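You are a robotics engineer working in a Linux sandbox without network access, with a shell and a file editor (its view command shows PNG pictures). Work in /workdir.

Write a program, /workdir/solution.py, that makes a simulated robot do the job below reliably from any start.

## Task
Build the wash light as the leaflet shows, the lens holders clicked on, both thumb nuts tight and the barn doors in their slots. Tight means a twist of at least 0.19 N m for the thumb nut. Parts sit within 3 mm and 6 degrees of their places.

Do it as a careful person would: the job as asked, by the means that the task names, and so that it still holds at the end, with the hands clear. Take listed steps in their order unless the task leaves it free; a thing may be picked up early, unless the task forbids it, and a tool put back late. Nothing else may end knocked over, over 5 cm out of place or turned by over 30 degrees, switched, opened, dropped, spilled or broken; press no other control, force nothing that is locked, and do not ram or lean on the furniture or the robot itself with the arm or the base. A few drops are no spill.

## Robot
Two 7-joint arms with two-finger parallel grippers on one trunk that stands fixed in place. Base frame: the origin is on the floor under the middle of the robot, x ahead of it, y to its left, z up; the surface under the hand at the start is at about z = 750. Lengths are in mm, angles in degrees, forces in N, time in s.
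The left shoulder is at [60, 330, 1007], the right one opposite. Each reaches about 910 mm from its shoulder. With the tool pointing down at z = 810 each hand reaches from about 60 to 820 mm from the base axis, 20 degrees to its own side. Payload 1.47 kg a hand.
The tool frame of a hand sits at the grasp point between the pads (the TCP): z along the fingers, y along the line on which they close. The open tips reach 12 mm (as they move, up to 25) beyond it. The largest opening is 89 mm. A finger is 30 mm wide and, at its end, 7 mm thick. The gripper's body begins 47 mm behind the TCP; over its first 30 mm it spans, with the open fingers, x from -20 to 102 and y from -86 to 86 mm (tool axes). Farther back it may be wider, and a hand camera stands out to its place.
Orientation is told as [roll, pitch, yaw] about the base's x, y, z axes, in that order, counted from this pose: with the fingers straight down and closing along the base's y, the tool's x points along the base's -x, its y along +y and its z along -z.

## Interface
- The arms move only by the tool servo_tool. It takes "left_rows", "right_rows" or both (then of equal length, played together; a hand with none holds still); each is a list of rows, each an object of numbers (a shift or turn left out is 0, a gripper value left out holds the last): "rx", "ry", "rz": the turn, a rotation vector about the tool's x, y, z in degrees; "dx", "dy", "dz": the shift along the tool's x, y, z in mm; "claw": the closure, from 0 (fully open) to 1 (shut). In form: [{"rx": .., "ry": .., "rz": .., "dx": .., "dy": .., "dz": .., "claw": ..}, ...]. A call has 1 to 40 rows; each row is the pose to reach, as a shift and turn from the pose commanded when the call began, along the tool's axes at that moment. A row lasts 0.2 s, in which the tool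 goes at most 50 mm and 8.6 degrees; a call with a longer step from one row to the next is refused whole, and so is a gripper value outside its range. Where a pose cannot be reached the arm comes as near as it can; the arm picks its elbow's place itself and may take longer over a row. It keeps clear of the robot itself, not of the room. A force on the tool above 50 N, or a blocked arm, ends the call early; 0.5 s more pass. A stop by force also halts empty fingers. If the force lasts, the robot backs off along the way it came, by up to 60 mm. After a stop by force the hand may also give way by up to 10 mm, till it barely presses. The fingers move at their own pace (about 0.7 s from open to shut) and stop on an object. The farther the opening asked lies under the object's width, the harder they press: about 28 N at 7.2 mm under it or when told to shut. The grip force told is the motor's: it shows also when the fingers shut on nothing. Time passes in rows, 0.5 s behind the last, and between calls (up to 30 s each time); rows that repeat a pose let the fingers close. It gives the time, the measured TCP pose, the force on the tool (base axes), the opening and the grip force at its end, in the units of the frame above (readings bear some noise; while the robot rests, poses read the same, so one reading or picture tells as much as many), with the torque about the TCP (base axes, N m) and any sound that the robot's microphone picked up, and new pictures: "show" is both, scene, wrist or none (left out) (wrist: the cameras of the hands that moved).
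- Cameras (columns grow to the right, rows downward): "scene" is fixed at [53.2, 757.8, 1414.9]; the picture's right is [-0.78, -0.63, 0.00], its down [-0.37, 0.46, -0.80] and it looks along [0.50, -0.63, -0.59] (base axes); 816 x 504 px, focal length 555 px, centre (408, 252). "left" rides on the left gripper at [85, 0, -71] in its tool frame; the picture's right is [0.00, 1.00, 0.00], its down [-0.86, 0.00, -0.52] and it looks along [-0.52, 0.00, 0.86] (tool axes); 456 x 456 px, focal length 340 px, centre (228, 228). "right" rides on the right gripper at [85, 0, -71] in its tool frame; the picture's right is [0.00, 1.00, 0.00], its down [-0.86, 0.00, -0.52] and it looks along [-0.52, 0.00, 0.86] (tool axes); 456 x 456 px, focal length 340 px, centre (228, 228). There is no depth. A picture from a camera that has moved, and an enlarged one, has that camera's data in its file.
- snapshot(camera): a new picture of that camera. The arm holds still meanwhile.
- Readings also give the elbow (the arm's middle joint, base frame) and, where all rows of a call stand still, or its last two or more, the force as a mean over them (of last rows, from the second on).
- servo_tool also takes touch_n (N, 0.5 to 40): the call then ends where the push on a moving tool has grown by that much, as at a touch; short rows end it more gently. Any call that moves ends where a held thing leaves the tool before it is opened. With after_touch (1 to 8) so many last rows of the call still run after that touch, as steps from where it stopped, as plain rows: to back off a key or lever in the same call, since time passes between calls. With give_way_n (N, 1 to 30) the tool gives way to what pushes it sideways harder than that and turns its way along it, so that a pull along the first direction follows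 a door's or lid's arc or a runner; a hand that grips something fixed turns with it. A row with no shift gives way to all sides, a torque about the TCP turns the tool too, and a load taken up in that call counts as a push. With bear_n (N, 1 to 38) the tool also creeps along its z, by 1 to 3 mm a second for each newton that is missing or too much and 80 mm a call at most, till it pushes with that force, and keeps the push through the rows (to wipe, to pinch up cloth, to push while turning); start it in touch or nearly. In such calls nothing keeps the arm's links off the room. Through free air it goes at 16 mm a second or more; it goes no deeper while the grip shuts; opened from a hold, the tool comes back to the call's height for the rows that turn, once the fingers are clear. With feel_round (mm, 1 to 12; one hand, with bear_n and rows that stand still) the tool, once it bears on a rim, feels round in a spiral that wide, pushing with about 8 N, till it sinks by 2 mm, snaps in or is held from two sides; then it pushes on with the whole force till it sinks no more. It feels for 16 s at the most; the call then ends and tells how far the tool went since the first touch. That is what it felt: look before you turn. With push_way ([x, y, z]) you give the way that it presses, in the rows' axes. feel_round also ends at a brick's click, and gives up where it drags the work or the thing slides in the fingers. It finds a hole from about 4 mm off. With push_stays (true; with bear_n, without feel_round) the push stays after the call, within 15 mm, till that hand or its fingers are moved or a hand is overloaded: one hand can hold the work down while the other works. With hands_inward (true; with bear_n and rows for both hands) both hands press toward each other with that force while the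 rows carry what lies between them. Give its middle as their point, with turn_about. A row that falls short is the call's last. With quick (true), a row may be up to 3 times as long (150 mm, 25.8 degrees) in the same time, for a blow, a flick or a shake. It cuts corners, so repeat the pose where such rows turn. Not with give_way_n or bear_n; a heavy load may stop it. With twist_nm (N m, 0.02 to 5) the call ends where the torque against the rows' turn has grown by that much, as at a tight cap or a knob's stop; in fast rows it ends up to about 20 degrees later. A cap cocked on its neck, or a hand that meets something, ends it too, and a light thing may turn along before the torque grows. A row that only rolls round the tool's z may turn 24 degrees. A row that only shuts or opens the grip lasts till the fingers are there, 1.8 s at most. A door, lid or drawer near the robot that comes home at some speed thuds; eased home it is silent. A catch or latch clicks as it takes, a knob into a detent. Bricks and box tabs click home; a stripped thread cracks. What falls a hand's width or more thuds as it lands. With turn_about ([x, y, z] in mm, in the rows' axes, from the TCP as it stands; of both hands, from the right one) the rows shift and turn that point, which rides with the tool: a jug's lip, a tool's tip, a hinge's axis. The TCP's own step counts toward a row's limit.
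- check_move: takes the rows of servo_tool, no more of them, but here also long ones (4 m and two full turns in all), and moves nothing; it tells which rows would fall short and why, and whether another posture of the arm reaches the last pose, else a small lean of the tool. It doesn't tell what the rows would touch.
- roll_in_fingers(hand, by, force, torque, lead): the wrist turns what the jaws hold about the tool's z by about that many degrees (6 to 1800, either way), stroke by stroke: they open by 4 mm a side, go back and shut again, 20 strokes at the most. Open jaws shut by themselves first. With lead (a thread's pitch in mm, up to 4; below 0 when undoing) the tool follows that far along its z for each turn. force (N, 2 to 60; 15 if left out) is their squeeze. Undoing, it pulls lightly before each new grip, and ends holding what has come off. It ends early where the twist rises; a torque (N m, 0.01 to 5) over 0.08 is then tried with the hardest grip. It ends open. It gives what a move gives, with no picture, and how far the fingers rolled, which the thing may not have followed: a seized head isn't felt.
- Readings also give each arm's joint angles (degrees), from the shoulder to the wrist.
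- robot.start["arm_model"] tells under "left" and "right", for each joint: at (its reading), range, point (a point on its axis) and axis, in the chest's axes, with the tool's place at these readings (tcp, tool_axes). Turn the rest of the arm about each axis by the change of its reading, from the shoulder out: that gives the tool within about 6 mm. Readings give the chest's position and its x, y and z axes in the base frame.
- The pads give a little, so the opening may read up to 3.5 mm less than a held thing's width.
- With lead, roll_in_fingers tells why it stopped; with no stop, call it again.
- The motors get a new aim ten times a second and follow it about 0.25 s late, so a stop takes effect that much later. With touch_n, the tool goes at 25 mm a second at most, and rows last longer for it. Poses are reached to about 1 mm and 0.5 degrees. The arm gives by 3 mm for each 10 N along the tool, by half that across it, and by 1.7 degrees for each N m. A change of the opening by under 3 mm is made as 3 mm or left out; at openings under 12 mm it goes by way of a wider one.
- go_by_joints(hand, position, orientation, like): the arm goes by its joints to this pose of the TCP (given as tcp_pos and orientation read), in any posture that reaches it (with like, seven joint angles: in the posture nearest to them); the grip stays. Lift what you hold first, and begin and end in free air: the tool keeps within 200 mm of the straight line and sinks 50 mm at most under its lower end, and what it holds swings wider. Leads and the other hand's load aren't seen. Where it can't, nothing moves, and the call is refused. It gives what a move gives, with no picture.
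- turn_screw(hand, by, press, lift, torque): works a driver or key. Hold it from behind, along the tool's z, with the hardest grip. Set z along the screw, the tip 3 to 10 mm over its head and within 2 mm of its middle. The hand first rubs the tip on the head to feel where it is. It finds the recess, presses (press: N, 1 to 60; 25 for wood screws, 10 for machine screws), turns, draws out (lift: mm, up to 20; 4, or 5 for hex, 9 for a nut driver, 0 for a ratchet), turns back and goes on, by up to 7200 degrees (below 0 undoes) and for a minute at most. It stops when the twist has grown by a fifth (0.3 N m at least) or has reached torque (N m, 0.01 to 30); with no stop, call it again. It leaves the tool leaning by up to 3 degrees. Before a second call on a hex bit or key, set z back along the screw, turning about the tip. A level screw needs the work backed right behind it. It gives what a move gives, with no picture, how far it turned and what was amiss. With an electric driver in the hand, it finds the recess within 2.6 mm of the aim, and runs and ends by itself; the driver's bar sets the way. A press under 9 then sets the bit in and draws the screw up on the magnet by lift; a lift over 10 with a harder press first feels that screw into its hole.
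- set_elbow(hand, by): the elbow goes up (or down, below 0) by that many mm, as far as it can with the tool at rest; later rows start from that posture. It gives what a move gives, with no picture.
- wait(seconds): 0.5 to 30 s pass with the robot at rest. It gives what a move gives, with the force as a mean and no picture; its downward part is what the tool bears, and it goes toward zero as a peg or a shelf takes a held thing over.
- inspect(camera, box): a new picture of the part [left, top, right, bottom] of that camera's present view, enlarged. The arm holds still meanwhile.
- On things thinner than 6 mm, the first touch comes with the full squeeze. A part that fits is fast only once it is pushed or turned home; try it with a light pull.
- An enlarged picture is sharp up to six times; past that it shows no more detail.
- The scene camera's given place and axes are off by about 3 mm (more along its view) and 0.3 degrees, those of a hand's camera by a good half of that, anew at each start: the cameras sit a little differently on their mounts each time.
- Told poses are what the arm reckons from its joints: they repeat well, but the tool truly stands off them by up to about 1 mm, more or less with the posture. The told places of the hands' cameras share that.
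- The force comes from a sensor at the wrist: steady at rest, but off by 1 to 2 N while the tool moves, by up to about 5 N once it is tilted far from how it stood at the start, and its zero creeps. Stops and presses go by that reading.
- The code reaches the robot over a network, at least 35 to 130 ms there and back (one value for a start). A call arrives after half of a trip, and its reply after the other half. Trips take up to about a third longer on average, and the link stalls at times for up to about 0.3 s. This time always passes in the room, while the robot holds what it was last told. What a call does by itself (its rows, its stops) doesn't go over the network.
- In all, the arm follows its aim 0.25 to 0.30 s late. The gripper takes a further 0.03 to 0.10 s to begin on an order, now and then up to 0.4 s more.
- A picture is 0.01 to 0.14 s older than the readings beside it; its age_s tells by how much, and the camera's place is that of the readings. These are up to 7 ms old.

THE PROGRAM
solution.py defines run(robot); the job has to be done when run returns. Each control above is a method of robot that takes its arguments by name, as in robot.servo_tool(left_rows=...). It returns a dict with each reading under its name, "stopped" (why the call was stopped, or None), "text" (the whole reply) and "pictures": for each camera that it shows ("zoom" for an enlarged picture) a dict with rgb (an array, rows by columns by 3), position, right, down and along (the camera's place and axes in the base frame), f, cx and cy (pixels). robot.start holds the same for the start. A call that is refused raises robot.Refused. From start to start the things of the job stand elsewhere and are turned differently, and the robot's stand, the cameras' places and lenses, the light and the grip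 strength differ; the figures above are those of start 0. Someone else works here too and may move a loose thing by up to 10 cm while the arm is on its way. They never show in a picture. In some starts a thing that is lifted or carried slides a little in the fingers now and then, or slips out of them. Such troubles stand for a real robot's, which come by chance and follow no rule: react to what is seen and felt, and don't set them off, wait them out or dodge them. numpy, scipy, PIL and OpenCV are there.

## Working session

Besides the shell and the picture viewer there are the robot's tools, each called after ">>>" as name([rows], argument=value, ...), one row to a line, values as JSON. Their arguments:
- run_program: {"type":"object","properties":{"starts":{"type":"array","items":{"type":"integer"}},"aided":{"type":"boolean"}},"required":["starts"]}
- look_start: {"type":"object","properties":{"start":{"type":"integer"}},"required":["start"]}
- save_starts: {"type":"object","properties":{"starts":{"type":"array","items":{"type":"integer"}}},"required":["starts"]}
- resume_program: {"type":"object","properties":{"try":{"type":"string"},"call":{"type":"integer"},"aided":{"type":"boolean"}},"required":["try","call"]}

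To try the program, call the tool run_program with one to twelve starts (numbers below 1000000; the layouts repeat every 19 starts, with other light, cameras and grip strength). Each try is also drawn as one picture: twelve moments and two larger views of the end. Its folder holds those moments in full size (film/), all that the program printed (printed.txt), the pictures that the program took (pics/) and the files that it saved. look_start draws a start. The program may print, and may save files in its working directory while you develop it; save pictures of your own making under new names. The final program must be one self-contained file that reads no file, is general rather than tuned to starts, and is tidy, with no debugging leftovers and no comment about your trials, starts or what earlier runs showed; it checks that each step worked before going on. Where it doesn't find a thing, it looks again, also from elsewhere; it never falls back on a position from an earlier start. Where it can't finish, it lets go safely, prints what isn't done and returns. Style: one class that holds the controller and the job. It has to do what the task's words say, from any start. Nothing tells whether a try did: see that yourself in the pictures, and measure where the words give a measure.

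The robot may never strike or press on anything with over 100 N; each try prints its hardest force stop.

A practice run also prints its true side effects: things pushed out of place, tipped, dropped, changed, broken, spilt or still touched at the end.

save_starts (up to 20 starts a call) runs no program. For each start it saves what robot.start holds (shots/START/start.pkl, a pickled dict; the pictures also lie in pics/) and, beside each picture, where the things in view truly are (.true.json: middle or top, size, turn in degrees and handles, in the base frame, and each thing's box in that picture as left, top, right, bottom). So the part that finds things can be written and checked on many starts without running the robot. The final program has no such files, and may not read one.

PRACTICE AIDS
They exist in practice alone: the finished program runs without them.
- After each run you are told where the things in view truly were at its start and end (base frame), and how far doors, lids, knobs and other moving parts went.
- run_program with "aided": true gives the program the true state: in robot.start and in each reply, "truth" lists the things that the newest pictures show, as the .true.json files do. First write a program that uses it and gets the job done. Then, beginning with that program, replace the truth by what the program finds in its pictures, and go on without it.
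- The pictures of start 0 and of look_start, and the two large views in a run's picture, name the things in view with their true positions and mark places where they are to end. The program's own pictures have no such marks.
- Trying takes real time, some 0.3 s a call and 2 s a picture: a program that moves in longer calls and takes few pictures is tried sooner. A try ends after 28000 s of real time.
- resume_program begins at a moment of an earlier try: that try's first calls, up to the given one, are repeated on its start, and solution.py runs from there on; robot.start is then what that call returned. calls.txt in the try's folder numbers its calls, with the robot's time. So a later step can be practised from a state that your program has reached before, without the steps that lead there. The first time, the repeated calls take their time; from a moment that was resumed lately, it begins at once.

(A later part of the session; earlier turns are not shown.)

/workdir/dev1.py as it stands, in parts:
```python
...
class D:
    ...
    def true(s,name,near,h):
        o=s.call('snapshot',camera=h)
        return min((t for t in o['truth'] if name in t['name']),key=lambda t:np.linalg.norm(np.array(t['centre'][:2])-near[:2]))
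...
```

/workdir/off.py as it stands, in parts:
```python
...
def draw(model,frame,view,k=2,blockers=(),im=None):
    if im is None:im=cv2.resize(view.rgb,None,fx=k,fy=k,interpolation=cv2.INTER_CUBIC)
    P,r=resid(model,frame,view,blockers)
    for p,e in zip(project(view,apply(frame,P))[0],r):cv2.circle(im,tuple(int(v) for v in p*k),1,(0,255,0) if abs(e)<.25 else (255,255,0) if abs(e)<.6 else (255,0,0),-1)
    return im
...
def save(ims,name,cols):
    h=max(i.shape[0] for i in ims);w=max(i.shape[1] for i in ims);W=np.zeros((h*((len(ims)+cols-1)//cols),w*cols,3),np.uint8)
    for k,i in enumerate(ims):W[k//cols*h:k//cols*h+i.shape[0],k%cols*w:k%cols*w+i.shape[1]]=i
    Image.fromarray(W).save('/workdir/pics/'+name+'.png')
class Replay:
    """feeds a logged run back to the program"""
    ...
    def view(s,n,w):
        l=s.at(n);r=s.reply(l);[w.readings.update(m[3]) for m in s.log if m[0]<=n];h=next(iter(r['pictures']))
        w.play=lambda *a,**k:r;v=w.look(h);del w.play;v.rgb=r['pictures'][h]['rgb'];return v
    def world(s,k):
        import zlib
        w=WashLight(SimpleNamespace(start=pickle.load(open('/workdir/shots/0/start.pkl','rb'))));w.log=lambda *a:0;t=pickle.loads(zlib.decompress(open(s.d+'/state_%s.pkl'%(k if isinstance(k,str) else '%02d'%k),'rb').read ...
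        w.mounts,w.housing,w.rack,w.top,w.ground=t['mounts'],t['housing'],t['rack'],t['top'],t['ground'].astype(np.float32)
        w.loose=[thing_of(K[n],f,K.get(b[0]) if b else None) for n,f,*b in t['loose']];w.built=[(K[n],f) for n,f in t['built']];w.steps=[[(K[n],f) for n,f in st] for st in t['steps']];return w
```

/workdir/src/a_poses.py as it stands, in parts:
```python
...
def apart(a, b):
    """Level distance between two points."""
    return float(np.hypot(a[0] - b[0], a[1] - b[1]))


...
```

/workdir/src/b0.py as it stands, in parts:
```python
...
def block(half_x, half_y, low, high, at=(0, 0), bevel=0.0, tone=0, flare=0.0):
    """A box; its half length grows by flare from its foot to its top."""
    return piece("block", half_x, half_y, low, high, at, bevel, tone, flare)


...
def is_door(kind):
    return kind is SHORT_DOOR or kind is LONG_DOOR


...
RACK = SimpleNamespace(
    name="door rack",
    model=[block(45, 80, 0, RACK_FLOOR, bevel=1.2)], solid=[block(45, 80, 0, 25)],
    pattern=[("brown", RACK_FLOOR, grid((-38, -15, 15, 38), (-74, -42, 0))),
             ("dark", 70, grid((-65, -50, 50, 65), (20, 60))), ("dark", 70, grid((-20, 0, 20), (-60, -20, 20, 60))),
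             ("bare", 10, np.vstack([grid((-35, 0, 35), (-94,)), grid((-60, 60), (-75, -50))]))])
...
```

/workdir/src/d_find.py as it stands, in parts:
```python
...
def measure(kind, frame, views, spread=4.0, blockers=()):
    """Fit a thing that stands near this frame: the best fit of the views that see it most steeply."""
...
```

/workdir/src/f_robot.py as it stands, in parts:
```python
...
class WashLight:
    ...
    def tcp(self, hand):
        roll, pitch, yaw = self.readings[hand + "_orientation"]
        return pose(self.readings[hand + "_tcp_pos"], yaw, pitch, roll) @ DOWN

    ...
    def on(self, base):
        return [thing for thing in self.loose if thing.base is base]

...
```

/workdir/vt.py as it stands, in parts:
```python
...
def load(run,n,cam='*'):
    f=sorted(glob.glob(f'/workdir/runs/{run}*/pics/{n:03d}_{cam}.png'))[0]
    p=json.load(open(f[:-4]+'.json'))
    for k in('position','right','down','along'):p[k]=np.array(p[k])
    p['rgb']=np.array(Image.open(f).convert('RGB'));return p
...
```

```bash
cd /workdir; cat off.py lg.py; cat runs/015_start33/printed.txt | cut -c1-220 | sed -n 95,200p
```

```text
import json,glob,pickle,os,time
from PIL import Image
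src=''.join(open(f).read() for f in sorted(glob.glob('/workdir/src/*.py')))
exec(src)
np.set_printoptions(precision=2,suppress=True,linewidth=200)
CAM=np.eye(4);CAM[:3]=np.array([[0,1,0],[-.8565,0,-.516],[-.516,0,.8565],[85,0,-71]]).T
def lf(f,w=89,corr=np.eye(4)):
    p=json.load(open(f[:-4]+'.json'));cam=np.eye(4);cam[:3]=np.stack([p['right'],p['down'],p['along'],p['position']],1)
    rgb=np.array(Image.open(f).convert('RGB'))
    v=SimpleNamespace(camera=cam@corr,f=p['f'],centre=np.array([p['cx'],p['cy']]),rgb=rgb,smooth=cv2.GaussianBlur(rgb.astype(np.float32),(0,0),.6),colours=None)
    v.tcp=cam@inverse(CAM);v.bench=bench_colour(v.smooth);v.open=finger_mask(v,v.tcp,w)
    if v.bench is None:v.bench=np.array([80,120,100.])
    return v
def lv(run,n,w=89,corr=np.eye(4)):
    return lf(sorted(glob.glob(f'/workdir/runs/{run}*/pics/{n:03d}_*.png'))[0],w,corr)
def resid(model,frame,view,blockers=(),gap=1.5):
    f=edge_profiles(model,frame,view,list(blockers),1.5,gap)
    if not f:return np.zeros((0,3)),np.zeros(0)
    o,w=edge_peaks(f)
    w=w*np.exp(-.5*(o/(.7*f.scale[:,None]))**2);i=w.argmax(1);k=np.arange(len(i));r=o[k,i]/f.scale;r[w[k,i]<.3]=np.nan
    return f.points,r
def draw(model,frame,view,k=2,blockers=(),im=None):
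    if im is None:im=cv2.resize(view.rgb,None,fx=k,fy=k,interpolation=cv2.INTER_CUBIC)
    P,r=resid(model,frame,view,blockers)
    for p,e in zip(project(view,apply(frame,P))[0],r):cv2.circle(im,tuple(int(v) for v in p*k),1,(0,255,0) if abs(e)<.25 else (255,255,0) if abs(e)<.6 else (255,0,0),-1)
    return im
def truth(d):
    T=[]
    for t in pickle.load(open(d+'/truth.pkl','rb')):
        if not any(t['name']==u['name'] and apart(t['centre'],u['centre'])<3 for u in T):T.append(t)
    return T
def save(ims,name,cols):
    h=max(i.shape[0] for i in ims);w=max(i.shape[1] for i in ims);W=np.zeros((h*((len(ims)+cols-1)//cols),w*cols,3),np.uint8)
    for k,i in enumerate(ims):W[k//cols*h:k//cols*h+i.shape[0],k%cols*w:k%cols*w+i.shape[1]]=i
    Image.fromarray(W).save('/workdir/pics/'+name+'.png')
class Replay:
    """feeds a logged run back to the program"""
    Refused=ValueError
    def __init__(s,d):
        s.d=glob.glob('/workdir/runs/'+d+'*')[0];s.log=pickle.load(open(s.d+'/log.pkl','rb'));s.i=0
        s.files=[f for f in sorted(glob.glob(s.d+'/pics/*.png')) if '/000_' not in f];s.k=0;s.start=dict(s.log[0][3])
        n=sum(len(l[3]['pictures']) for l in s.log[1:]);s.files=s.files[len(s.files)-n:];s.pic={}
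        for l in s.log[1:]:
            for c in l[3]['pictures']:s.pic[l[0]]=s.files[s.k];s.k+=1
    def reply(s,l):
        r=dict(l[3]);r['pictures']={c:dict(p,rgb=np.array(Image.open(s.pic[l[0]]).convert('RGB'))) for c,p in r['pictures'].items()};return r
    def at(s,n):return next(l for l in s.log if l[0]==n)
    def __getattr__(s,name):
        def f(**a):
            s.i+=1
            if s.i>=len(s.log) or s.log[s.i][1]!=name:raise SystemExit('replay ends at %d (%s)'%(s.i,name))
            return s.reply(s.log[s.i])
        return f
    def view(s,n,w):
        l=s.at(n);r=s.reply(l);[w.readings.update(m[3]) for m in s.log if m[0]<=n];h=next(iter(r['pictures']))
        w.play=lambda *a,**k:r;v=w.look(h);del w.play;v.rgb=r['pictures'][h]['rgb'];return v
    def world(s,k):
        import zlib
        w=WashLight(SimpleNamespace(start=pickle.load(open('/workdir/shots/0/start.pkl','rb'))));w.log=lambda *a:0;t=pickle.loads(zlib.decompress(open(s.d+'/state_%s.pkl'%(k if isinstance(k,str) else '%02d'%k),'rb').read()));K={k.name:k for k in(HOUSING,COVER,RACK,HOLDER,LENS,SPACER,NUT,SHORT_DOOR,LONG_DOOR)}
        w.mounts,w.housing,w.rack,w.top,w.ground=t['mounts'],t['housing'],t['rack'],t['top'],t['ground'].astype(np.float32)
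        w.loose=[thing_of(K[n],f,K.get(b[0]) if b else None) for n,f,*b in t['loose']];w.built=[(K[n],f) for n,f in t['built']];w.steps=[[(K[n],f) for n,f in st] for st in t['steps']];return w
import sys,pickle,glob,numpy as np
from scipy.spatial.transform import Rotation as R
d=glob.glob('runs/'+sys.argv[1]+'*')[0];L=pickle.load(open(d+'/log.pkl','rb'));a,b=map(int,sys.argv[2:4])
for n,c,arg,r in L:
    if a<=n<=b and c!='start':
        h=arg.get('hand') or arg.get('camera') or [k for k in arg if k.endswith('rows')][0][:-5]
        rows=arg.get(h+'_rows',[]);o={k:v for k,v in arg.items() if not k.endswith('rows') and k not in('push_way','camera','hand')}
        if h+'_tcp_pos' not in r:print(n,c,h,r.get('clock'),r.get('heard') or '');continue
        print(n,c[:5],h[0],len(rows),[round(v,1) for v in rows[-1].values()] if rows else '',o or '',r[h+'_tcp_pos'],r[h+'_orientation'],'F',r[h+'_wrist_force'],'w',r[h+'_grip_width'],'t',r['clock'],(r['stopped'] or '')[:60],r.get('heard') or '')
  end 12.3
  placed [-0.08  0.   -0.41 -0.   -0.  ] 0.36 29 [0.2  0.53 0.96 0.3  0.01]
Trying again: it is not in its place.
  search spacer [640. 156. 806.]
Trying again: the spacer is not to be seen.
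  search spacer [640. 156. 806.]
8 spacer left [536. 187.] 0 15 180
  spot [-1.4 -0.3] 0.99 80
  spot [-0.5 -0.2] 0.73 59
  [228] grip [535.1, 186.7, 795.3] F [-0.5, 0.4, 0.2] w 15.6 j [   7   20   10  122   -6   38 -144] 
  held [-0.22 -0.27  0.15  0.01  0.   -0.  ] 1.0 48
  work [-0.03  0.27 -0.22 -0.01] 0.78 227 [0.05 0.08 0.14 0.07]
  [233] down 29.8 off [0.2 0.1] [639.9, 157.1, 881.0] F [-0.4, 0.1, 0.7] w 15.6 j [ 15  31   2  89  -2  60 -78] 
  [234] bear 5 {'give_way_n': 1} [640.1, 157.0, 880.9] F [-0.7, 0.2, 4.0] w 15.6 j [ 15  31   2  90  -2  60 -78] 
  [235] bear 8 {'feel_round': 3} [638.9, 157.3, 880.6] F [0.5, -0.8, 4.6] w 15.6 j [ 14  30   4  90  -1  59 -78] the left : [-1.3, 0.4, -0.4]
  [236] bear 8 {'feel_round': 6} [640.9, 157.1, 880.0] F [-10.7, 2.7, 11.7] w 15.6 j [ 13  32   4  87  -2  62 -78] the left : [2.1, -0.3, -0.4]
  end 28.8
  [237] bear 1.5 {'give_way_n': 1} [639.3, 157.9, 880.2] F [-0.5, 0.6, 2.3] w 15.6 j [ 12  30   5  90  -1  59 -78] 
  held [-0.46  0.23 -0.42 -0.05 -0.    0.  ] 0.96 43
  work [-0.67  0.49 -0.12 -0.09] 0.78 227 [0.05 0.08 0.14 0.07]
  [242] down 29.4 off [-0.   0.4] [639.2, 157.1, 880.3] F [-0.3, 0.4, 0.7] w 15.6 j [ 13  31   5  90  -3  60 -78] 
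  [243] bear 5 {'give_way_n': 1} [639.4, 157.0, 880.2] F [-1.1, 0.7, 5.9] w 15.6 j [ 13  31   5  90  -3  60 -78] 
  [244] bear 8 {'feel_round': 3} [638.4, 156.4, 879.9] F [-1.3, 1.5, 0.8] w 15.6 j [ 13  30   5  91  -3  59 -77] the left : [-1.4, -0.8, -0.1] stopped in row 10 (left hand): it sank and bears again, or is held from two s
  [245] bear 8 {'feel_round': 6} [638.6, 158.3, 879.9] F [-0.9, 0.1, 1.2] w 15.6 j [ 12  30   6  91  -3  59 -78] the left : [0.3, 1.9, -0.1] stopped in row 10 (left hand): it sank and bears again, or is held from two sid
  end 29.0
Trying again: it does not go in.
  [250] down -0.7 off [0.  0.5] [534.6, 186.5, 794.3] F [-0.4, 0.2, 0.2] w 15.6 j [   2   21   15  122   -9   38 -142] 
8 spacer left [535. 187.] 0 15 180
  spot [-0.5 -0. ] 0.98 79
  spot [-0.5 -0.1] 0.84 68
  [257] grip [533.7, 186.2, 795.3] F [-0.6, 0.2, 0.3] w 15.6 j [   1   21   16  122   -8   39 -142] 
  held [-0.16  0.19  0.1  -0.03 -0.   -0.  ] 1.0 49
  work [-0.7   0.1  -0.33  0.43] 0.76 225 [0.05 0.08 0.14 0.07]
  [263] down 29.8 off [ 0.7 -0.4] [639.1, 157.2, 880.9] F [-0.4, 0.4, 0.6] w 15.6 j [ 10  31   8  90  -4  60 -76] 
  [264] bear 5 {'give_way_n': 1} [639.0, 157.0, 880.8] F [-1.0, 0.5, 4.3] w 15.6 j [ 10  30   8  90  -4  60 -76] 
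  [265] bear 8 {'feel_round': 3} [636.4, 156.7, 880.9] F [-0.1, 0.3, 0.8] w 15.6 j [ 10  29   8  93  -5  57 -76] the left : [-2.6, -0.1, 0.0] stopped in row 10 (left hand): it sank and bears again, or is held from two si
  [266] bear 8 {'feel_round': 6} [637.8, 158.1, 880.0] F [-14.1, -2.8, 11.1] w 15.6 j [  9  31   9  90  -4  60 -77] the left : [0.8, 1.5, -0.7]
  end 28.9
  [267] bear 1.5 {'give_way_n': 1} [635.6, 158.9, 880.3] F [-1.4, -2.0, 2.1] w 15.6 j [  9  28   9  94  -4  56 -76] 
  held [ 0.22 -0.12 -0.97  0.14 -0.   -0.  ] 1.0 45
  work [-1.04  0.72 -0.2   0.93] 0.72 221 [0.05 0.08 0.14 0.07]
  [272] down 29.7 off [0.5 0. ] [636.6, 158.5, 879.9] F [-0.3, 0.2, 0.4] w 15.6 j [  9  30   9  91  -5  60 -76] 
  [273] bear 5 {'give_way_n': 1} [636.6, 158.5, 879.8] F [-1.7, 0.7, 5.7] w 15.6 j [  9  30   9  91  -5  59 -75] 
  [274] bear 8 {'feel_round': 3} [637.3, 157.8, 879.8] F [-0.9, 0.6, 2.2] w 15.6 j [  8  31  10  90  -4  60 -76] the left : [0.7, -0.6, -0.3] stopped in row 10 (left hand): it sank and bears again, or is held from two si
  [275] bear 8 {'feel_round': 6} [634.9, 158.1, 879.7] F [-0.2, 0.2, 0.5] w 15.6 j [  8  29  10  93  -4  57 -76] the left : [-2.6, 0.4, 0.0] stopped in row 10 (left hand): it sank and bears again, or is held from two sid
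  end 29.5
Trying again: it does not go in.
  [281] down -0.4 off [ 0.4 -0.5] [533.9, 186.0, 794.0] F [-0.4, 0.6, 0.2] w 15.6 j [  -2   21   19  122  -10   38 -141] 
8 spacer left [534. 186.] 0 15 180
  spot [ 1. -0.] 1.0 81
  spot [-0.4 -0.1] 0.86 70
  [288] grip [534.0, 185.6, 795.5] F [-0.2, 0.6, 0.2] w 15.6 j [  -2   21   20  122  -11   39 -140] 
  held [-0.23  0.09  0.13 -0.05 -0.   -0.  ] 0.98 47
  work [-0.14  0.38 -0.17  0.09] 0.77 226 [0.05 0.08 0.14 0.07]
  [293] down 29.5 off [ 0.1 -0.2] [636.6, 157.4, 881.0] F [-0.3, 0.4, 1.0] w 15.6 j [  8  31  11  90  -6  60 -74] 
  [294] bear 5 {'give_way_n': 1} [636.9, 157.3, 880.8] F [-0.9, 0.4, 4.4] w 15.6 j [  8  30  11  90  -6  60 -74] 
  [295] bear 8 {'feel_round': 3} [634.2, 157.0, 881.1] F [-0.3, 0.2, 0.5] w 15.6 j [  8  29  11  93  -7  58 -73] the left : [-2.7, 0.0, 0.0] stopped in row 10 (left hand): it sank and bears again, or is held from two sid
  [296] bear 8 {'feel_round': 6} [633.0, 157.6, 880.9] F [0.6, 0.7, 0.1] w 15.6 j [  8  28  11  95  -8  55 -72] the left : [-2.0, 1.0, 0.0] stopped in row 10 (left hand): it sank and bears again, or is held from two side
  end 29.5
  held [ 0.19 -0.03 -0.48  0.05 -0.   -0.  ] 1.0 47
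  work [-0.37  0.54 -0.22  0.44] 0.77 231 [0.05 0.08 0.14 0.07]
  [302] down 29.7 off [ 0.1 -0.6] [635.7, 158.2, 880.6] F [-0.3, 0.4, 0.7] w 15.6 j [  7  30  12  91  -7  59 -74] 
  [303] bear 5 {'give_way_n': 1} [635.6, 158.1, 880.5] F [-0.8, 0.4, 4.3] w 15.6 j [  7  30  12  92  -7  59 -74] 
  [304] bear 8 {'feel_round': 3} [633.3, 158.2, 880.9] F [-0.6, 0.2, -0.1] w 15.6 j [  7  28  12  94  -7  57 -73] the left : [-2.3, -0.2, 0.2] stopped in row 10 (left hand): it sank and bears again, or is held from two s
  [305] bear 8 {'feel_round': 6} [633.0, 158.4, 879.8] F [3.3, -0.4, 4.8] w 15.6 j [  6  28  12  95  -7  55 -73] the left : [-1.1, 0.6, -1.0]
  end 28.9
  [306] bear 1.5 {'give_way_n': 1} [633.2, 158.5, 879.8] F [2.1, -0.3, 1.7] w 15.6 j [  6  28  12  94  -7  56 -73] 
Trying again: it does not go in.
  [311] down -0.8 off [-0.4  0.6] [533.6, 186.2, 794.4] F [-0.4, 0.4, 0.2] w 15.6 j [  -4   21   21  122  -12   38 -139] 
8 spacer left [534. 186.] 0 15 180
  spot [ 0.3 -0. ] 1.0 81
  spot [-0.3 -0.1] 0.9 73
  [318] grip [534.1, 187.1, 795.5] F [-0.7, 0.4, 0.3] w 15.6 j [  -5   21   22  122  -12   39 -139] 
  held [-0.11 -0.52 -0.03  0.03  0.   -0.  ] 0.98 51
  work [ 0.16  0.45 -0.23  0.58] 0.77 226 [0.05 0.08 0.14 0.07]
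  [323] down 29.4 off [-0.3 -0.2] [634.4, 159.2, 880.6] F [-0.5, 0.4, 0.4] w 15.6 j [  6  30  13  91  -7  60 -73] 
  [324] bear 5 {'give_way_n': 1} [634.4, 159.1, 880.6] F [-1.2, 0.6, 5.5] w 15.6 j [  6  30  13  92  -7  59 -72] 
  [325] bear 8 {'feel_round': 3} [635.6, 158.7, 880.5] F [-0.9, 0.9, 0.9] w 15.6 j [  6  31  13  90  -8  60 -72] the left : [1.3, -0.2, -0.2] stopped in row 10 (left hand): it sank and bears again, or is held from two si
  [326] bear 8 {'feel_round': 6} [633.4, 160.1, 880.1] F [9.4, -6.7, 5.8] w 15.6 j [  4  29  14  94  -6  57 -74] the left : [-2.5, 1.3, -0.4]
  end 28.9
  [327] bear 1.5 {'give_way_n': 1} [634.6, 159.8, 880.3] F [2.6, -2.2, 1.2] w 15.6 j [  5  30  14  91  -7  60 -73] 
  held [-0.53  0.38 -0.06 -0.03  0.   -0.  ] 0.98 45
  work [ 0.06  0.26 -0.22 -0.  ] 0.77 225 [0.05 0.08 0.14 0.07]
  [332] down 29.1 off [ 0.5 -0.6] [635.2, 159.1, 880.3] F [-0.3, 0.6, 0.4] w 15.6 j [  6  30  14  91  -8  59 -72] 
  [333] bear 5 {'give_way_n': 1} [635.7, 158.8, 880.2] F [-2.1, 1.0, 6.1] w 15.6 j [  6  30  14  91  -8  60 -72] 
  [334] bear 8 {'feel_round': 3} [635.2, 160.0, 880.2] F [-0.6, 0.0, 0.7] w 15.6 j [  5  30  14  91  -8  59 -73] the left : [-0.4, 1.4, 0.0] stopped in row 10 (left hand): it sank and bears again, or is held from two sid
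  [335] bear 8 {'feel_round': 6} [635.3, 160.3, 880.0] F [-0.7, -0.3, 0.7] w 15.6 j [  5  30  14  92  -8  59 -74] the left : [-0.2, 0.5, 0.0] stopped in row 10 (left hand): it sank and bears again, or is held from two si
  end 28.8
Trying again: it does not go in.
  [341] down -1.1 off [-0.1  0.2] [533.4, 186.4, 794.3] F [-0.4, 0.4, 0.5] w 15.6 j [  -6   21   23  122  -14   38 -138] 
8 spacer left [534. 187.] 0 15 180
  spot [-0.7  0.5] 0.99 80
  spot [-0.  -0.2] 0.84 68
  [348] grip [534.0, 187.0, 794.9] F [-0.4, 0.3, 0.3] w 15.6 j [  -6   22   24  122  -14   39 -138] 
  held [-0.16  0.07  0.17 -0.06 -0.   -0.  ] 1.0 47
  work [ 0.12 -0.33 -0.12  0.02] 0.75 226 [0.05 0.08 0.14 0.07]
  [354] down 29.7 off [-0.4 -0.2] [635.1, 159.5, 880.6] F [-0.7, 0.3, 0.9] w 15.6 j [  4  30  15  91  -8  60 -72] 
  [355] bear 5 {'give_way_n': 1} [635.3, 159.4, 880.5] F [-0.5, 0.5, 4.4] w 15.6 j [  4  30  15  92  -8  59 -72] 
  [356] bear 8 {'feel_round': 3} [632.7, 160.0, 880.6] F [0.6, 0.2, 0.4] w 15.6 j [  4  29  15  94  -8  57 -72] the left : [-2.3, 0.6, 0.1] stopped in row 10 (left hand): it sank and bears again, or is held from two side
  [357] bear 8 {'feel_round': 6} [635.3, 159.5, 879.7] F [-11.5, 3.5, 12.2] w 15.6 j [  4  30  15  92  -9  59 -71] the left : [2.0, -0.3, -0.9]
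  end 28.8
  [358] bear 1.5 {'give_way_n': 1} [633.7, 160.6, 879.7] F [-1.7, 0.7, 2.3] w 15.6 j [  4  28  15  95  -8  55 -72] 
  held [-0.28  0.07 -0.69 -0.03 -0.   -0.  ] 0.98 46
  work [-0.07  0.11 -0.37  0.09] 0.77 226 [0.05 0.08 0.14 0.07]
  [364] down 29.7 off [-0.1 -0.2] [635.2, 159.4, 879.7] F [-0.4, 0.2, 1.0] w 15.6 j [  4  30  15  91  -9  60 -71] 
  [365] bear 5 {'give_way_n': 1} [635.1, 159.4, 879.6] F [-0.7, 0.5, 4.5] w 15.6 j [  4  30  15  91  -9  59 -71] 
```

```bash
cd /workdir; for r in 015_start33 015_start20 015_start24 015_start30; do echo == $r; grep -n -E "spacer|placed" runs/$r/printed.txt | head -40 | cut -c1-150 | awk '/spacer/{f=1} f' | head -8; done; cat > t8.py <<'E'
from off import *
ims=[]
for run in ('015_start33','015_start20','015_start24','015_start30'):
    R=Replay(run)
    w=R.world(8)
    import zlib
    n0=pickle.loads(zlib.decompress(open(R.d+'/state_08.pkl','rb').read()))['n']
    ns=[n for n in sorted(R.pic) if n>n0]
    print(run,ns[:10])
    for n in ns[2:4]:
        v=R.view(n,w);ims.append(v.rgb)
save(ims,'a',4)
E
python3 t8.py
```

```text
== 015_start33
88:8 spacer left [476. 231.] 0 270 180
96:  placed [-0.08  0.   -0.41 -0.   -0.  ] 0.36 29 [0.2  0.53 0.96 0.3  0.01]
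98:  search spacer [640. 156. 806.]
99:Trying again: the spacer is not to be seen.
100:  search spacer [640. 156. 806.]
101:8 spacer left [536. 187.] 0 15 180
122:8 spacer left [535. 187.] 0 15 180
143:8 spacer left [534. 186.] 0 15 180
== 015_start20
98:8 spacer left [488. 225.] 0 270 345
106:  placed [ 0.57 -0.1  -0.49 -0.   -0.  ] 0.46 37 [0.19 0.51 0.99 0.3  0.01]
108:  search spacer [411.  -3. 806.]
109:Trying again: the spacer is not to be seen.
110:  search spacer [411.  -3. 806.]
111:Trying again: the spacer is not to be seen.
112:  search spacer [411.  -3. 806.]
113:Trying again: the spacer is not to be seen.
== 015_start24
88:8 spacer right [484. 146.] 0 255 330
96:  placed [ 0.38  0.06 -0.73  0.   -0.  ] 0.65 53 [0.4  0.37 0.99 0.3  0.01]
98:9 spacer right [529.  -5.] 0 315 165
108:  placed [-0.41 -0.24 -0.28  0.    0.  ] 0.78 63 [0.45 0.25 0.85 0.3  0.01]
119:  placed [ 0.  0. -0.  0.  0.] 0.96 567 [0.04 0.03 0.07 0.03 0.01]
129:  placed [ 0.49 -0.25  4.75 -0.    0.  ] 0.84 73 [0.29 0.27 0.6  0.3  0.01]
132:  placed [ 0.78 -0.45  4.5   0.    0.  ] 0.86 75 [0.25 0.23 0.49 0.3  0.01]
137:  placed [ 0.67 -0.06 -1.75  0.   -0.  ] 0.79 59 [0.31 0.28 0.58 0.3  0.01]
== 015_start30
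89:8 spacer left [556. 213.] -8 105 195
97:  placed [ 0.47 -0.22 -0.42  0.   -0.  ] 0.88 71 [0.47 0.17 0.74 0.3  0.01]
99:9 spacer left [444.  77.] 0 30 0
107:  placed [-0.02 -0.26 -0.74  0.    0.  ] 0.81 65 [0.54 0.1  0.93 0.3  0.01]
120:  placed [ 0. -0.  0.  0. -0.] 0.91 604 [0.03 0.03 0.06 0.03 0.01]
130:  placed [ 0.54 -0.13  6.33 -0.   -0.  ] 0.88 77 [0.32 0.24 0.63 0.3  0.01]
133:  placed [ 1.22  0.14  5.1   0.   -0.  ] 0.88 77 [0.3  0.22 0.52 0.3  0.01]
138:  placed [ 0.54 -0.15  0.15  0.   -0.  ] 0.9 79 [0.3  0.22 0.55 0.3  0.01]
015_start33 [172, 174, 179, 185, 188, 190, 192, 196, 198, 201]
015_start20 [179, 181, 185, 190, 193, 195, 197, 199, 201, 204]
015_start24 [172, 174, 179, 184, 186, 188, 193, 200, 203, 205]
015_start30 [174, 176, 180, 185, 187, 189, 194, 199, 201, 203]
```

View /workdir/pics/a.png

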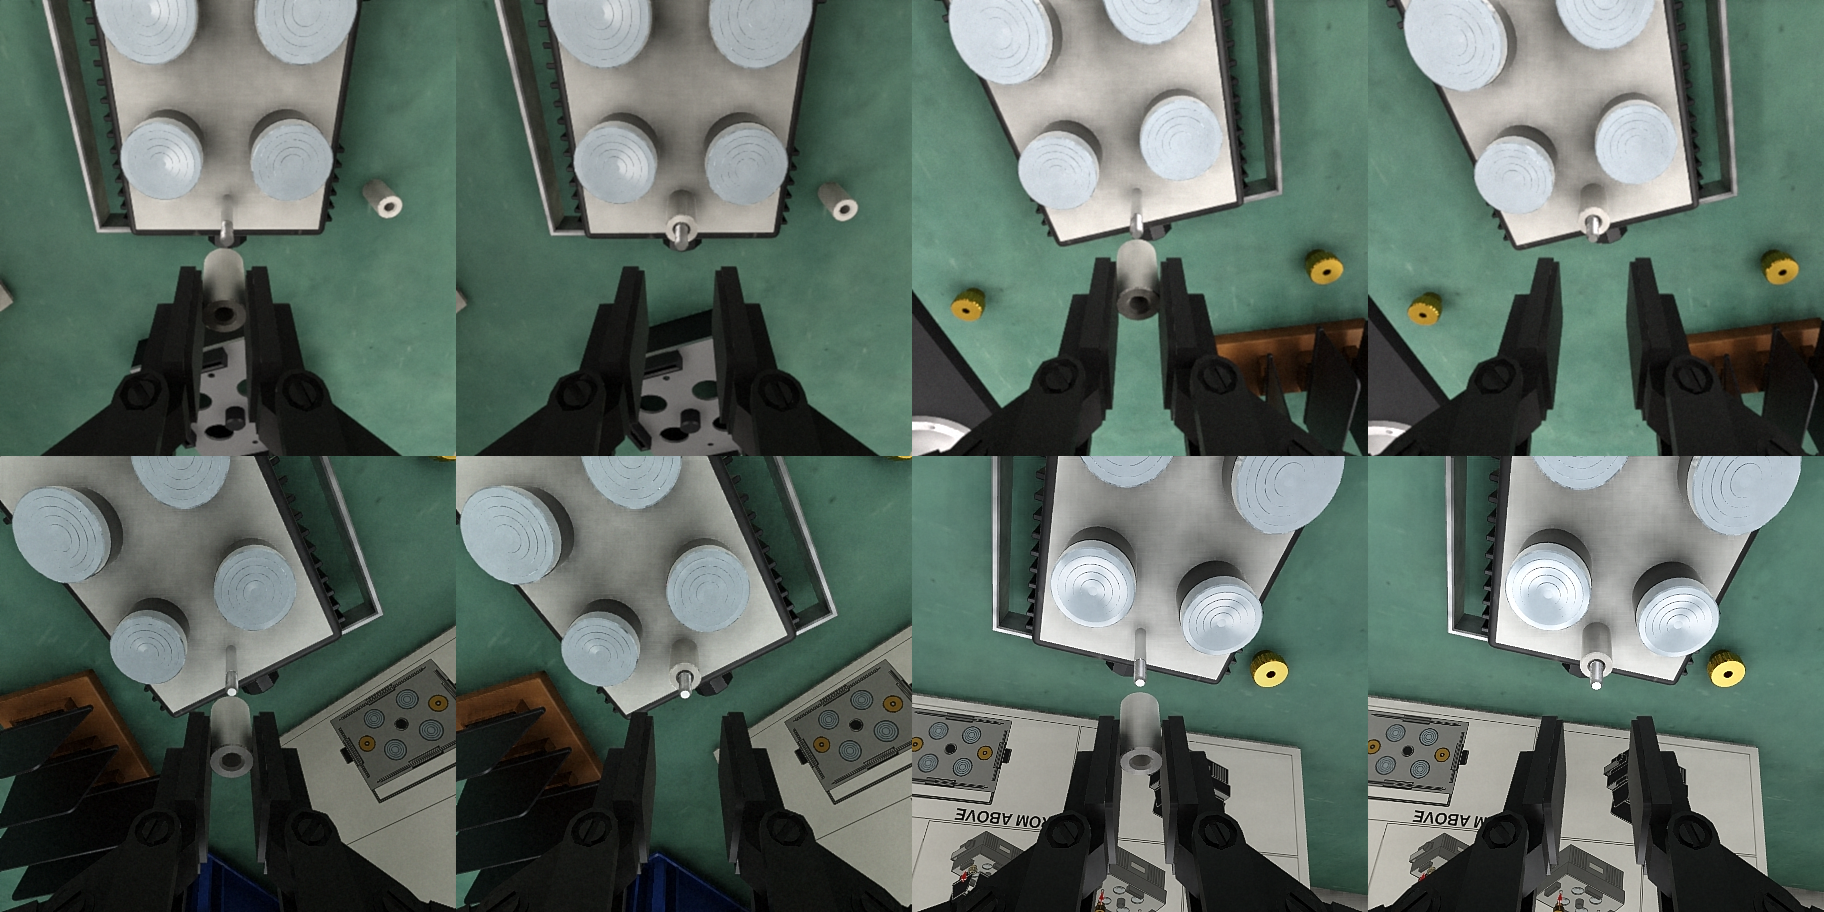

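```bash
cd /workdir; grep -n "mark 13 " runs/015_start30/printed.txt; sed -n '/mark 13 .*/,$p' runs/015_start30/printed.txt | cut -c1-170 | grep -v "^  \[" | tail -52 | head -48; cat > t8.py <<'E'
from off import *
import zlib
ims=[]
for run in ('015_start30','015_start24'):
    R=Replay(run)
    for k in (13,14,15,16):
        w=R.world(k)
        n0=pickle.loads(zlib.decompress(open(R.d+'/state_%02d.pkl'%k,'rb').read()))['n']
        ns=[n for n in sorted(R.pic) if n>n0]
        n=ns[0]
        v=R.view(n,w);doors=[(t.kind.model,t.frame) for t in w.on(RACK)]
        ims.append(draw(RACK.model,w.rack,v,1,doors))
save(ims,'a',4)
E
python3 t8.py
```

```text
149:mark 13 call 256 t 733.6
157:mark 13 call 267 t 906.7
mark 13 call 256 t 733.6
  work [ 0.06  0.21  0.12 -0.1 ] 0.96 479 [0.04 0.03 0.06 0.03]
  placed [-0.14 -0.52  4.41 -0.   -0.  ] 0.78 68 [0.35 0.09 0.5  0.3  0.01]
  work [-0.48  0.11 -0.06  0.02] 0.95 473 [0.04 0.03 0.06 0.03]
  placed [-0.09 -0.6  -1.62  0.    0.  ] 0.88 65 [0.38 0.1  0.56 0.3  0.01]
mark 13 call 267 t 906.7
13 short barn door left [ 568. -248.] 24 180 180
  rack [-0.8  0.7 -0.4 -0.3] 0.9 122
  rack [-0.   0.4 -0.3  0.1] 0.91 93
  work [ 0.   -0.29  0.24  0.  ] 0.88 459 [0.06 0.04 0.14 0.06]
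  end -0.6
  placed [-0.45 -1.44 -0.17  0.16 -1.2 ] 0.86 172 [0.14 0.1  0.42 0.12 0.11]
mark 14 call 282 t 936.8
14 long barn door right [ 647. -240.] 0 0 0
  rack [ 1.1 -0.6 -1.1  0.2] 0.97 221
  rack [ 0.   0.1 -0.7 -0.1] 0.96 177
  work [ 0.51  0.73 -0.19 -0.06] 0.8 466 [0.06 0.05 0.1  0.04]
  end 2.8
  placed [ 0.33  0.05 -4.47  0.13  1.45] 0.7 192 [0.17 0.13 0.37 0.06 0.11]
mark 15 call 298 t 975.9
15 long barn door right [ 688. -237.] 0 0 0
  rack [-3.3 -1.7 -0.6  1.2] 0.51 151
Trying again: the rack is not where it was.
  search door rack [ 628. -242.  750.]
15 long barn door right [ 689. -238.] 0 0 0
  rack [-4.7 -0.2 -0.7 -0.1] 0.75 216
  rack [-0.4  0.2 -0.8 -0.1] 0.9 154
  work [-0.15 -0.67 -0.51  0.19] 0.79 407 [0.07 0.04 0.11 0.05]
  end 0.0
  placed [ 0.38  1.42 -2.94 -0.11 -4.8 ] 0.73 201 [0.14 0.13 0.31 0.06 0.13]
mark 16 call 317 t 1017.7
16 short barn door right [ 604. -244.] 0 0 0
  rack [-1.1 -2.3 -0.  -0. ] 0.52 179
Trying again: the rack is not where it was.
  search door rack [ 624. -243.  750.]
Trying again: the door rack is not to be seen.
  search door rack [ 624. -243.  750.]
Trying again: the door rack is not to be seen.
  search door rack [ 624. -243.  750.]
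Trying again: the door rack is not to be seen.
  search door rack [ 624. -243.  750.]
Trying again: the door rack is not to be seen.
  search door rack [ 624. -243.  750.]
Trying again: the door rack is not to be seen.
  search door rack [ 624. -243.  750.]
Trying again: the door rack is not to be seen.
  search door rack [ 624. -243.  750.]
Trying again: the door rack is not to be seen.
```

View /workdir/pics/a.png

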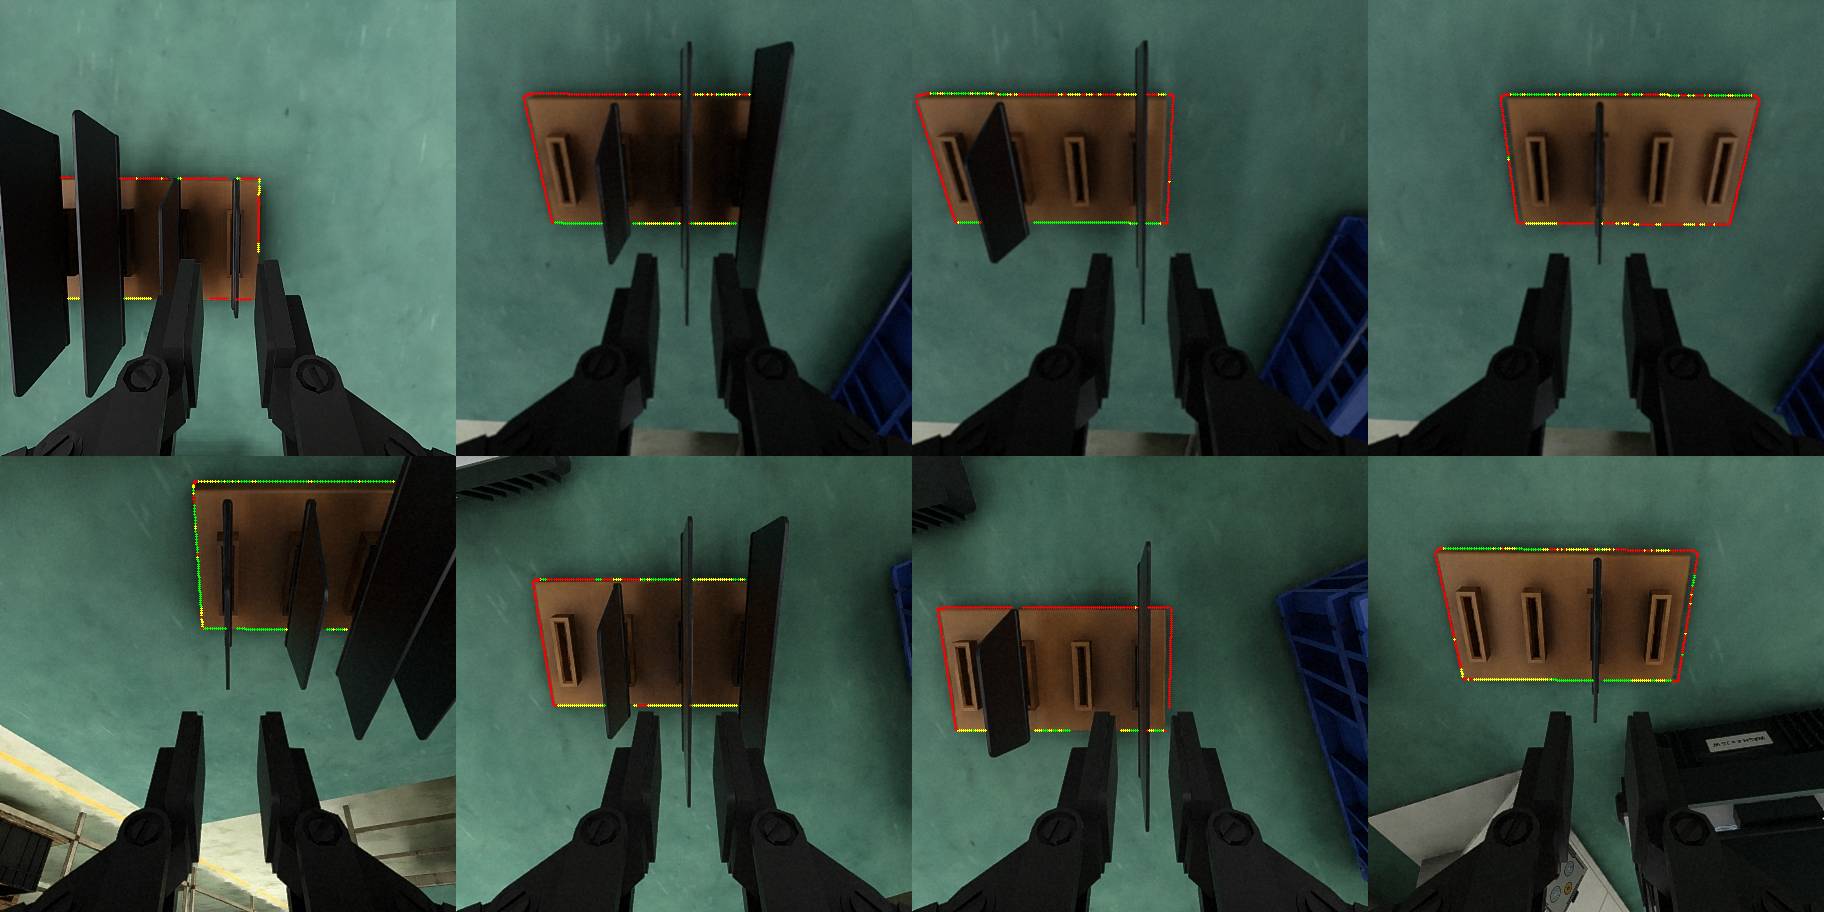

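```bash
cd /workdir; python3 - <<'E'
import json,glob
for f in sorted(glob.glob('shots/0/pics/*scene*.true.json')):
    for t in json.load(open(f)) if isinstance(json.load(open(f)),list) else json.load(open(f)).get('things',[]):
        print({k:v for k,v in t.items() if k!='box'})
E
cat > t8.py <<'E'
from off import *
import zlib
ims=[]
for run in ('015_start30','015_start24'):
    R=Replay(run)
    for k in (16,):
        w=R.world(k)
        n0=pickle.loads(zlib.decompress(open(R.d+'/state_%02d.pkl'%k,'rb').read()))['n']
        ns=[n for n in sorted(R.pic) if n>n0]
        n=ns[0]
        v=R.view(n,w);doors=[(t.kind.model,t.frame) for t in w.on(RACK)]
        im=draw(RACK.model,w.rack,v,3,doors)
        ims.append(im[180:780,300:1250])
save(ims,'a',2)
E
python3 t8.py
```

```text
{'name': 'wash light housing', 'centre': [483.0, 92.0, 800.0], 'size': [209.0, 150.0, 101.0], 'yaw': -85.0, 'tilt': 0, 'foot_top_z': [750.0, 851.0]}
{'name': 'frosted lens', 'centre': [355.0, 81.0, 758.0], 'size': [36.0, 36.0, 17.0], 'yaw': -22.0, 'tilt': 0, 'foot_top_z': [750.0, 767.0]}
{'name': 'frosted lens', 'centre': [397.0, -218.0, 758.0], 'size': [36.0, 36.0, 17.0], 'yaw': 162.0, 'tilt': 0, 'foot_top_z': [750.0, 767.0]}
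{'name': 'frosted lens', 'centre': [670.0, 53.0, 758.0], 'size': [36.0, 36.0, 17.0], 'yaw': 176.0, 'tilt': 0, 'foot_top_z': [750.0, 767.0]}
{'name': 'frosted lens', 'centre': [454.0, -59.0, 758.0], 'size': [36.0, 36.0, 17.0], 'yaw': -159.0, 'tilt': 0, 'foot_top_z': [750.0, 767.0]}
{'name': 'front cover', 'centre': [601.0, 320.0, 774.0], 'size': [186.0, 130.0, 48.0], 'yaw': 94.0, 'tilt': 0, 'foot_top_z': [750.0, 798.0]}
{'name': 'cover spacer', 'centre': [429.0, -125.0, 765.0], 'size': [16.0, 16.0, 30.0], 'yaw': -96.0, 'tilt': 0, 'foot_top_z': [750.0, 780.0]}
{'name': 'cover spacer', 'centre': [376.0, -158.0, 765.0], 'size': [16.0, 16.0, 30.0], 'yaw': -136.0, 'tilt': 0, 'foot_top_z': [750.0, 780.0]}
{'name': 'long barn door', 'centre': [685.0, -186.0, 800.0], 'size': [158.0, 5.0, 72.0], 'yaw': -68.0, 'tilt': 2, 'foot_top_z': [764.0, 836.0]}
{'name': 'long barn door', 'centre': [648.0, -202.0, 800.0], 'size': [158.0, 5.0, 72.0], 'yaw': -68.0, 'tilt': 2, 'foot_top_z': [764.0, 836.0]}
{'name': 'short barn door', 'centre': [610.0, -217.0, 800.0], 'size': [92.0, 5.0, 72.0], 'yaw': -68.0, 'tilt': 0, 'foot_top_z': [764.0, 836.0]}
{'name': 'short barn door', 'centre': [573.0, -232.0, 800.0], 'size': [92.0, 5.0, 72.0], 'yaw': -68.0, 'tilt': 0, 'foot_top_z': [764.0, 836.0]}
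{'name': 'lens holder', 'centre': [719.0, 335.0, 760.0], 'size': [36.0, 36.0, 20.0], 'yaw': -72.0, 'tilt': 0, 'foot_top_z': [750.0, 770.0]}
{'name': 'lens holder', 'centre': [498.0, 466.0, 760.0], 'size': [36.0, 36.0, 20.0], 'yaw': -122.0, 'tilt': 0, 'foot_top_z': [750.0, 770.0]}
{'name': 'lens holder', 'centre': [394.0, 269.0, 760.0], 'size': [36.0, 36.0, 20.0], 'yaw': 105.0, 'tilt': 0, 'foot_top_z': [750.0, 770.0]}
{'name': 'lens holder', 'centre': [383.0, 430.0, 760.0], 'size': [36.0, 36.0, 20.0], 'yaw': -67.0, 'tilt': 0, 'foot_top_z': [750.0, 770.0]}
```

View /workdir/pics/a.png

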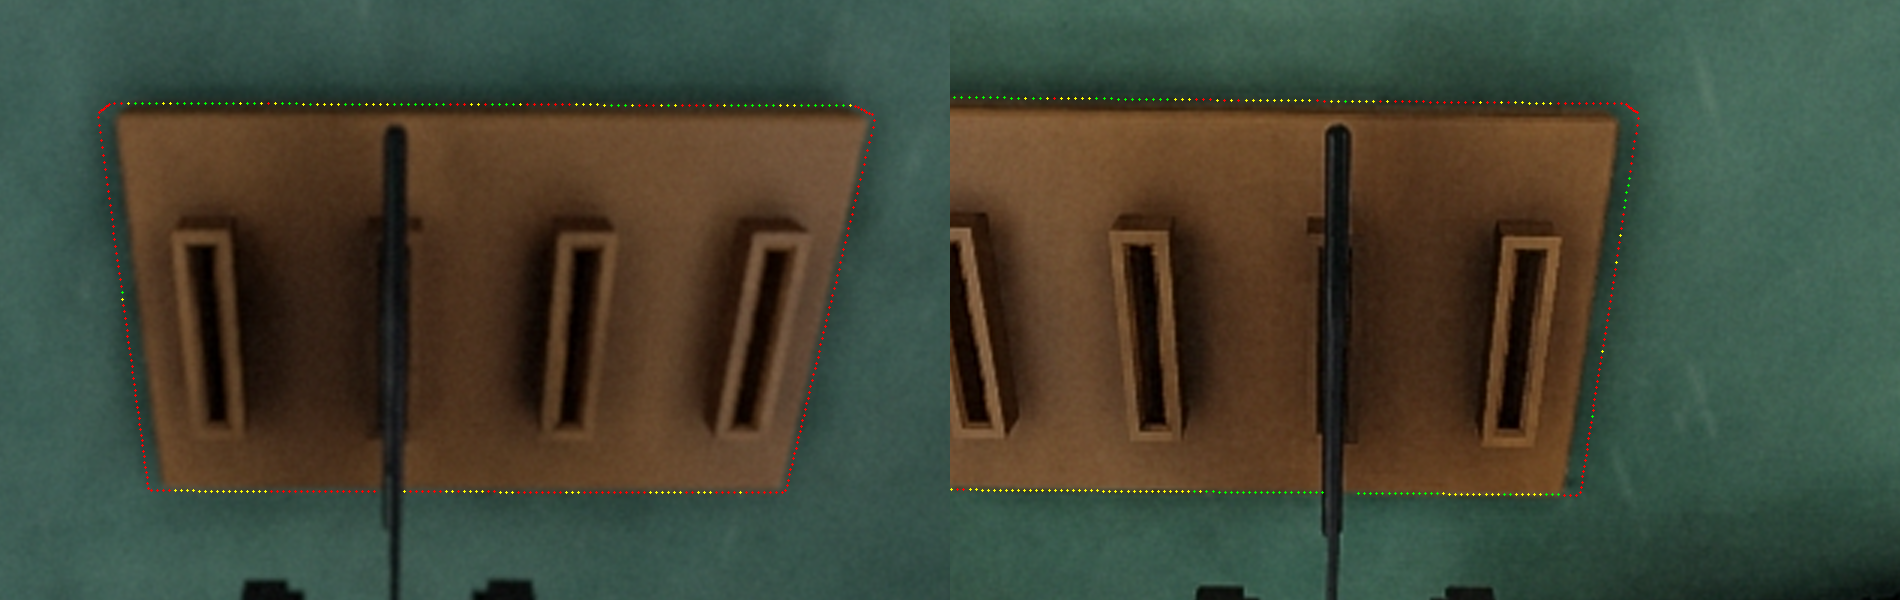

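```bash
cd /workdir; cat > t8.py <<'E'
from off import *
import zlib
S=[]
for run in ('015_start30','015_start24','014_start19','014_start22'):
    R=Replay(run)
    for k in (13,14,15,16):
        try:
            w=R.world(k)
            n0=pickle.loads(zlib.decompress(open(R.d+'/state_%02d.pkl'%k,'rb').read()))['n']
        except Exception as e: print(run,k,e);continue
        ns=[n for n in sorted(R.pic) if n>n0]
        for n in ns[:2]:
            v=R.view(n,w)
            if apart(v.tcp[:3,3],w.rack[:3,3])>100:continue
            doors=[(t.kind.model,t.frame) for t in w.loose if is_door(t.kind)]
            S.append((run,k,n,v,w.rack,doors))
pickle.dump(S,open('/tmp/racks.pkl','wb'))
for hx,hy in ((45,80),(45,78),(45,77),(45,76.5),(45,76),(44.5,77),(45.5,77)):
    out=[]
    for run,k,n,v,rack,doors in S:
        RACK.model=[block(hx,hy,0,14,bevel=0.8)]
        f=measure(RACK,rack,[v],2.5,doors);out.append(f.support)
    print(hx,hy,np.round(out,2),np.mean(out).round(3))
E
python3 t8.py
```

```text
45 80 [0.91 0.87 0.97 0.99 0.51 0.95 0.72 0.74 0.97 0.98 0.81 0.93 0.69 0.97 0.81 0.76 0.96 0.97 0.99 0.99 0.79 0.96 0.97 0.98 0.92 0.97 0.84 0.98 0.98 0.93 0.97 0.96] 0.898
45 78 [0.92 0.89 0.96 0.98 0.93 0.96 0.91 0.95 0.98 0.98 0.82 0.93 0.91 0.97 0.98 0.99 0.96 0.96 0.99 0.99 0.98 0.97 0.79 0.88 0.91 0.97 0.84 0.98 0.8  0.9  0.79 0.87] 0.927
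45 77 [0.91 0.87 0.97 0.99 0.83 0.95 0.85 0.71 0.97 0.98 0.81 0.92 0.79 0.97 0.95 0.8  0.96 0.97 0.99 0.99 0.97 0.97 0.9  0.89 0.94 0.98 0.84 0.98 0.88 0.97 0.87 0.88] 0.915
45 76.5 [0.93 0.89 0.96 0.98 0.71 0.95 0.69 0.69 0.98 0.98 0.82 0.93 0.68 0.97 0.77 0.8  0.96 0.96 0.99 0.99 0.84 0.97 0.9  0.89 0.91 0.97 0.84 0.98 0.88 0.99 0.87 0.88] 0.893
45 76 [0.91 0.9  0.97 0.99 0.74 0.95 0.72 0.76 0.97 0.98 0.82 0.93 0.73 0.97 0.78 0.88 0.95 0.97 0.99 0.99 0.82 0.97 0.9  0.88 0.93 0.97 0.84 0.97 0.74 0.99 0.86 0.87] 0.896
44.5 77 [0.97 0.89 0.97 0.99 0.73 1.   0.67 1.   0.97 0.99 0.9  0.79 0.94 0.97 0.98 1.   0.97 0.96 0.99 0.74 0.8  0.96 0.83 0.87 0.92 0.97 0.81 0.93 0.78 0.91 0.79 0.87] 0.903
45.5 77 [0.76 0.76 0.65 0.84 0.73 0.62 0.66 0.69 0.91 0.97 0.73 0.79 0.78 0.91 0.69 0.76 0.9  0.83 0.97 1.   0.93 0.97 0.9  0.89 0.82 0.87 0.75 0.86 0.68 0.72 0.88 0.88] 0.816
```

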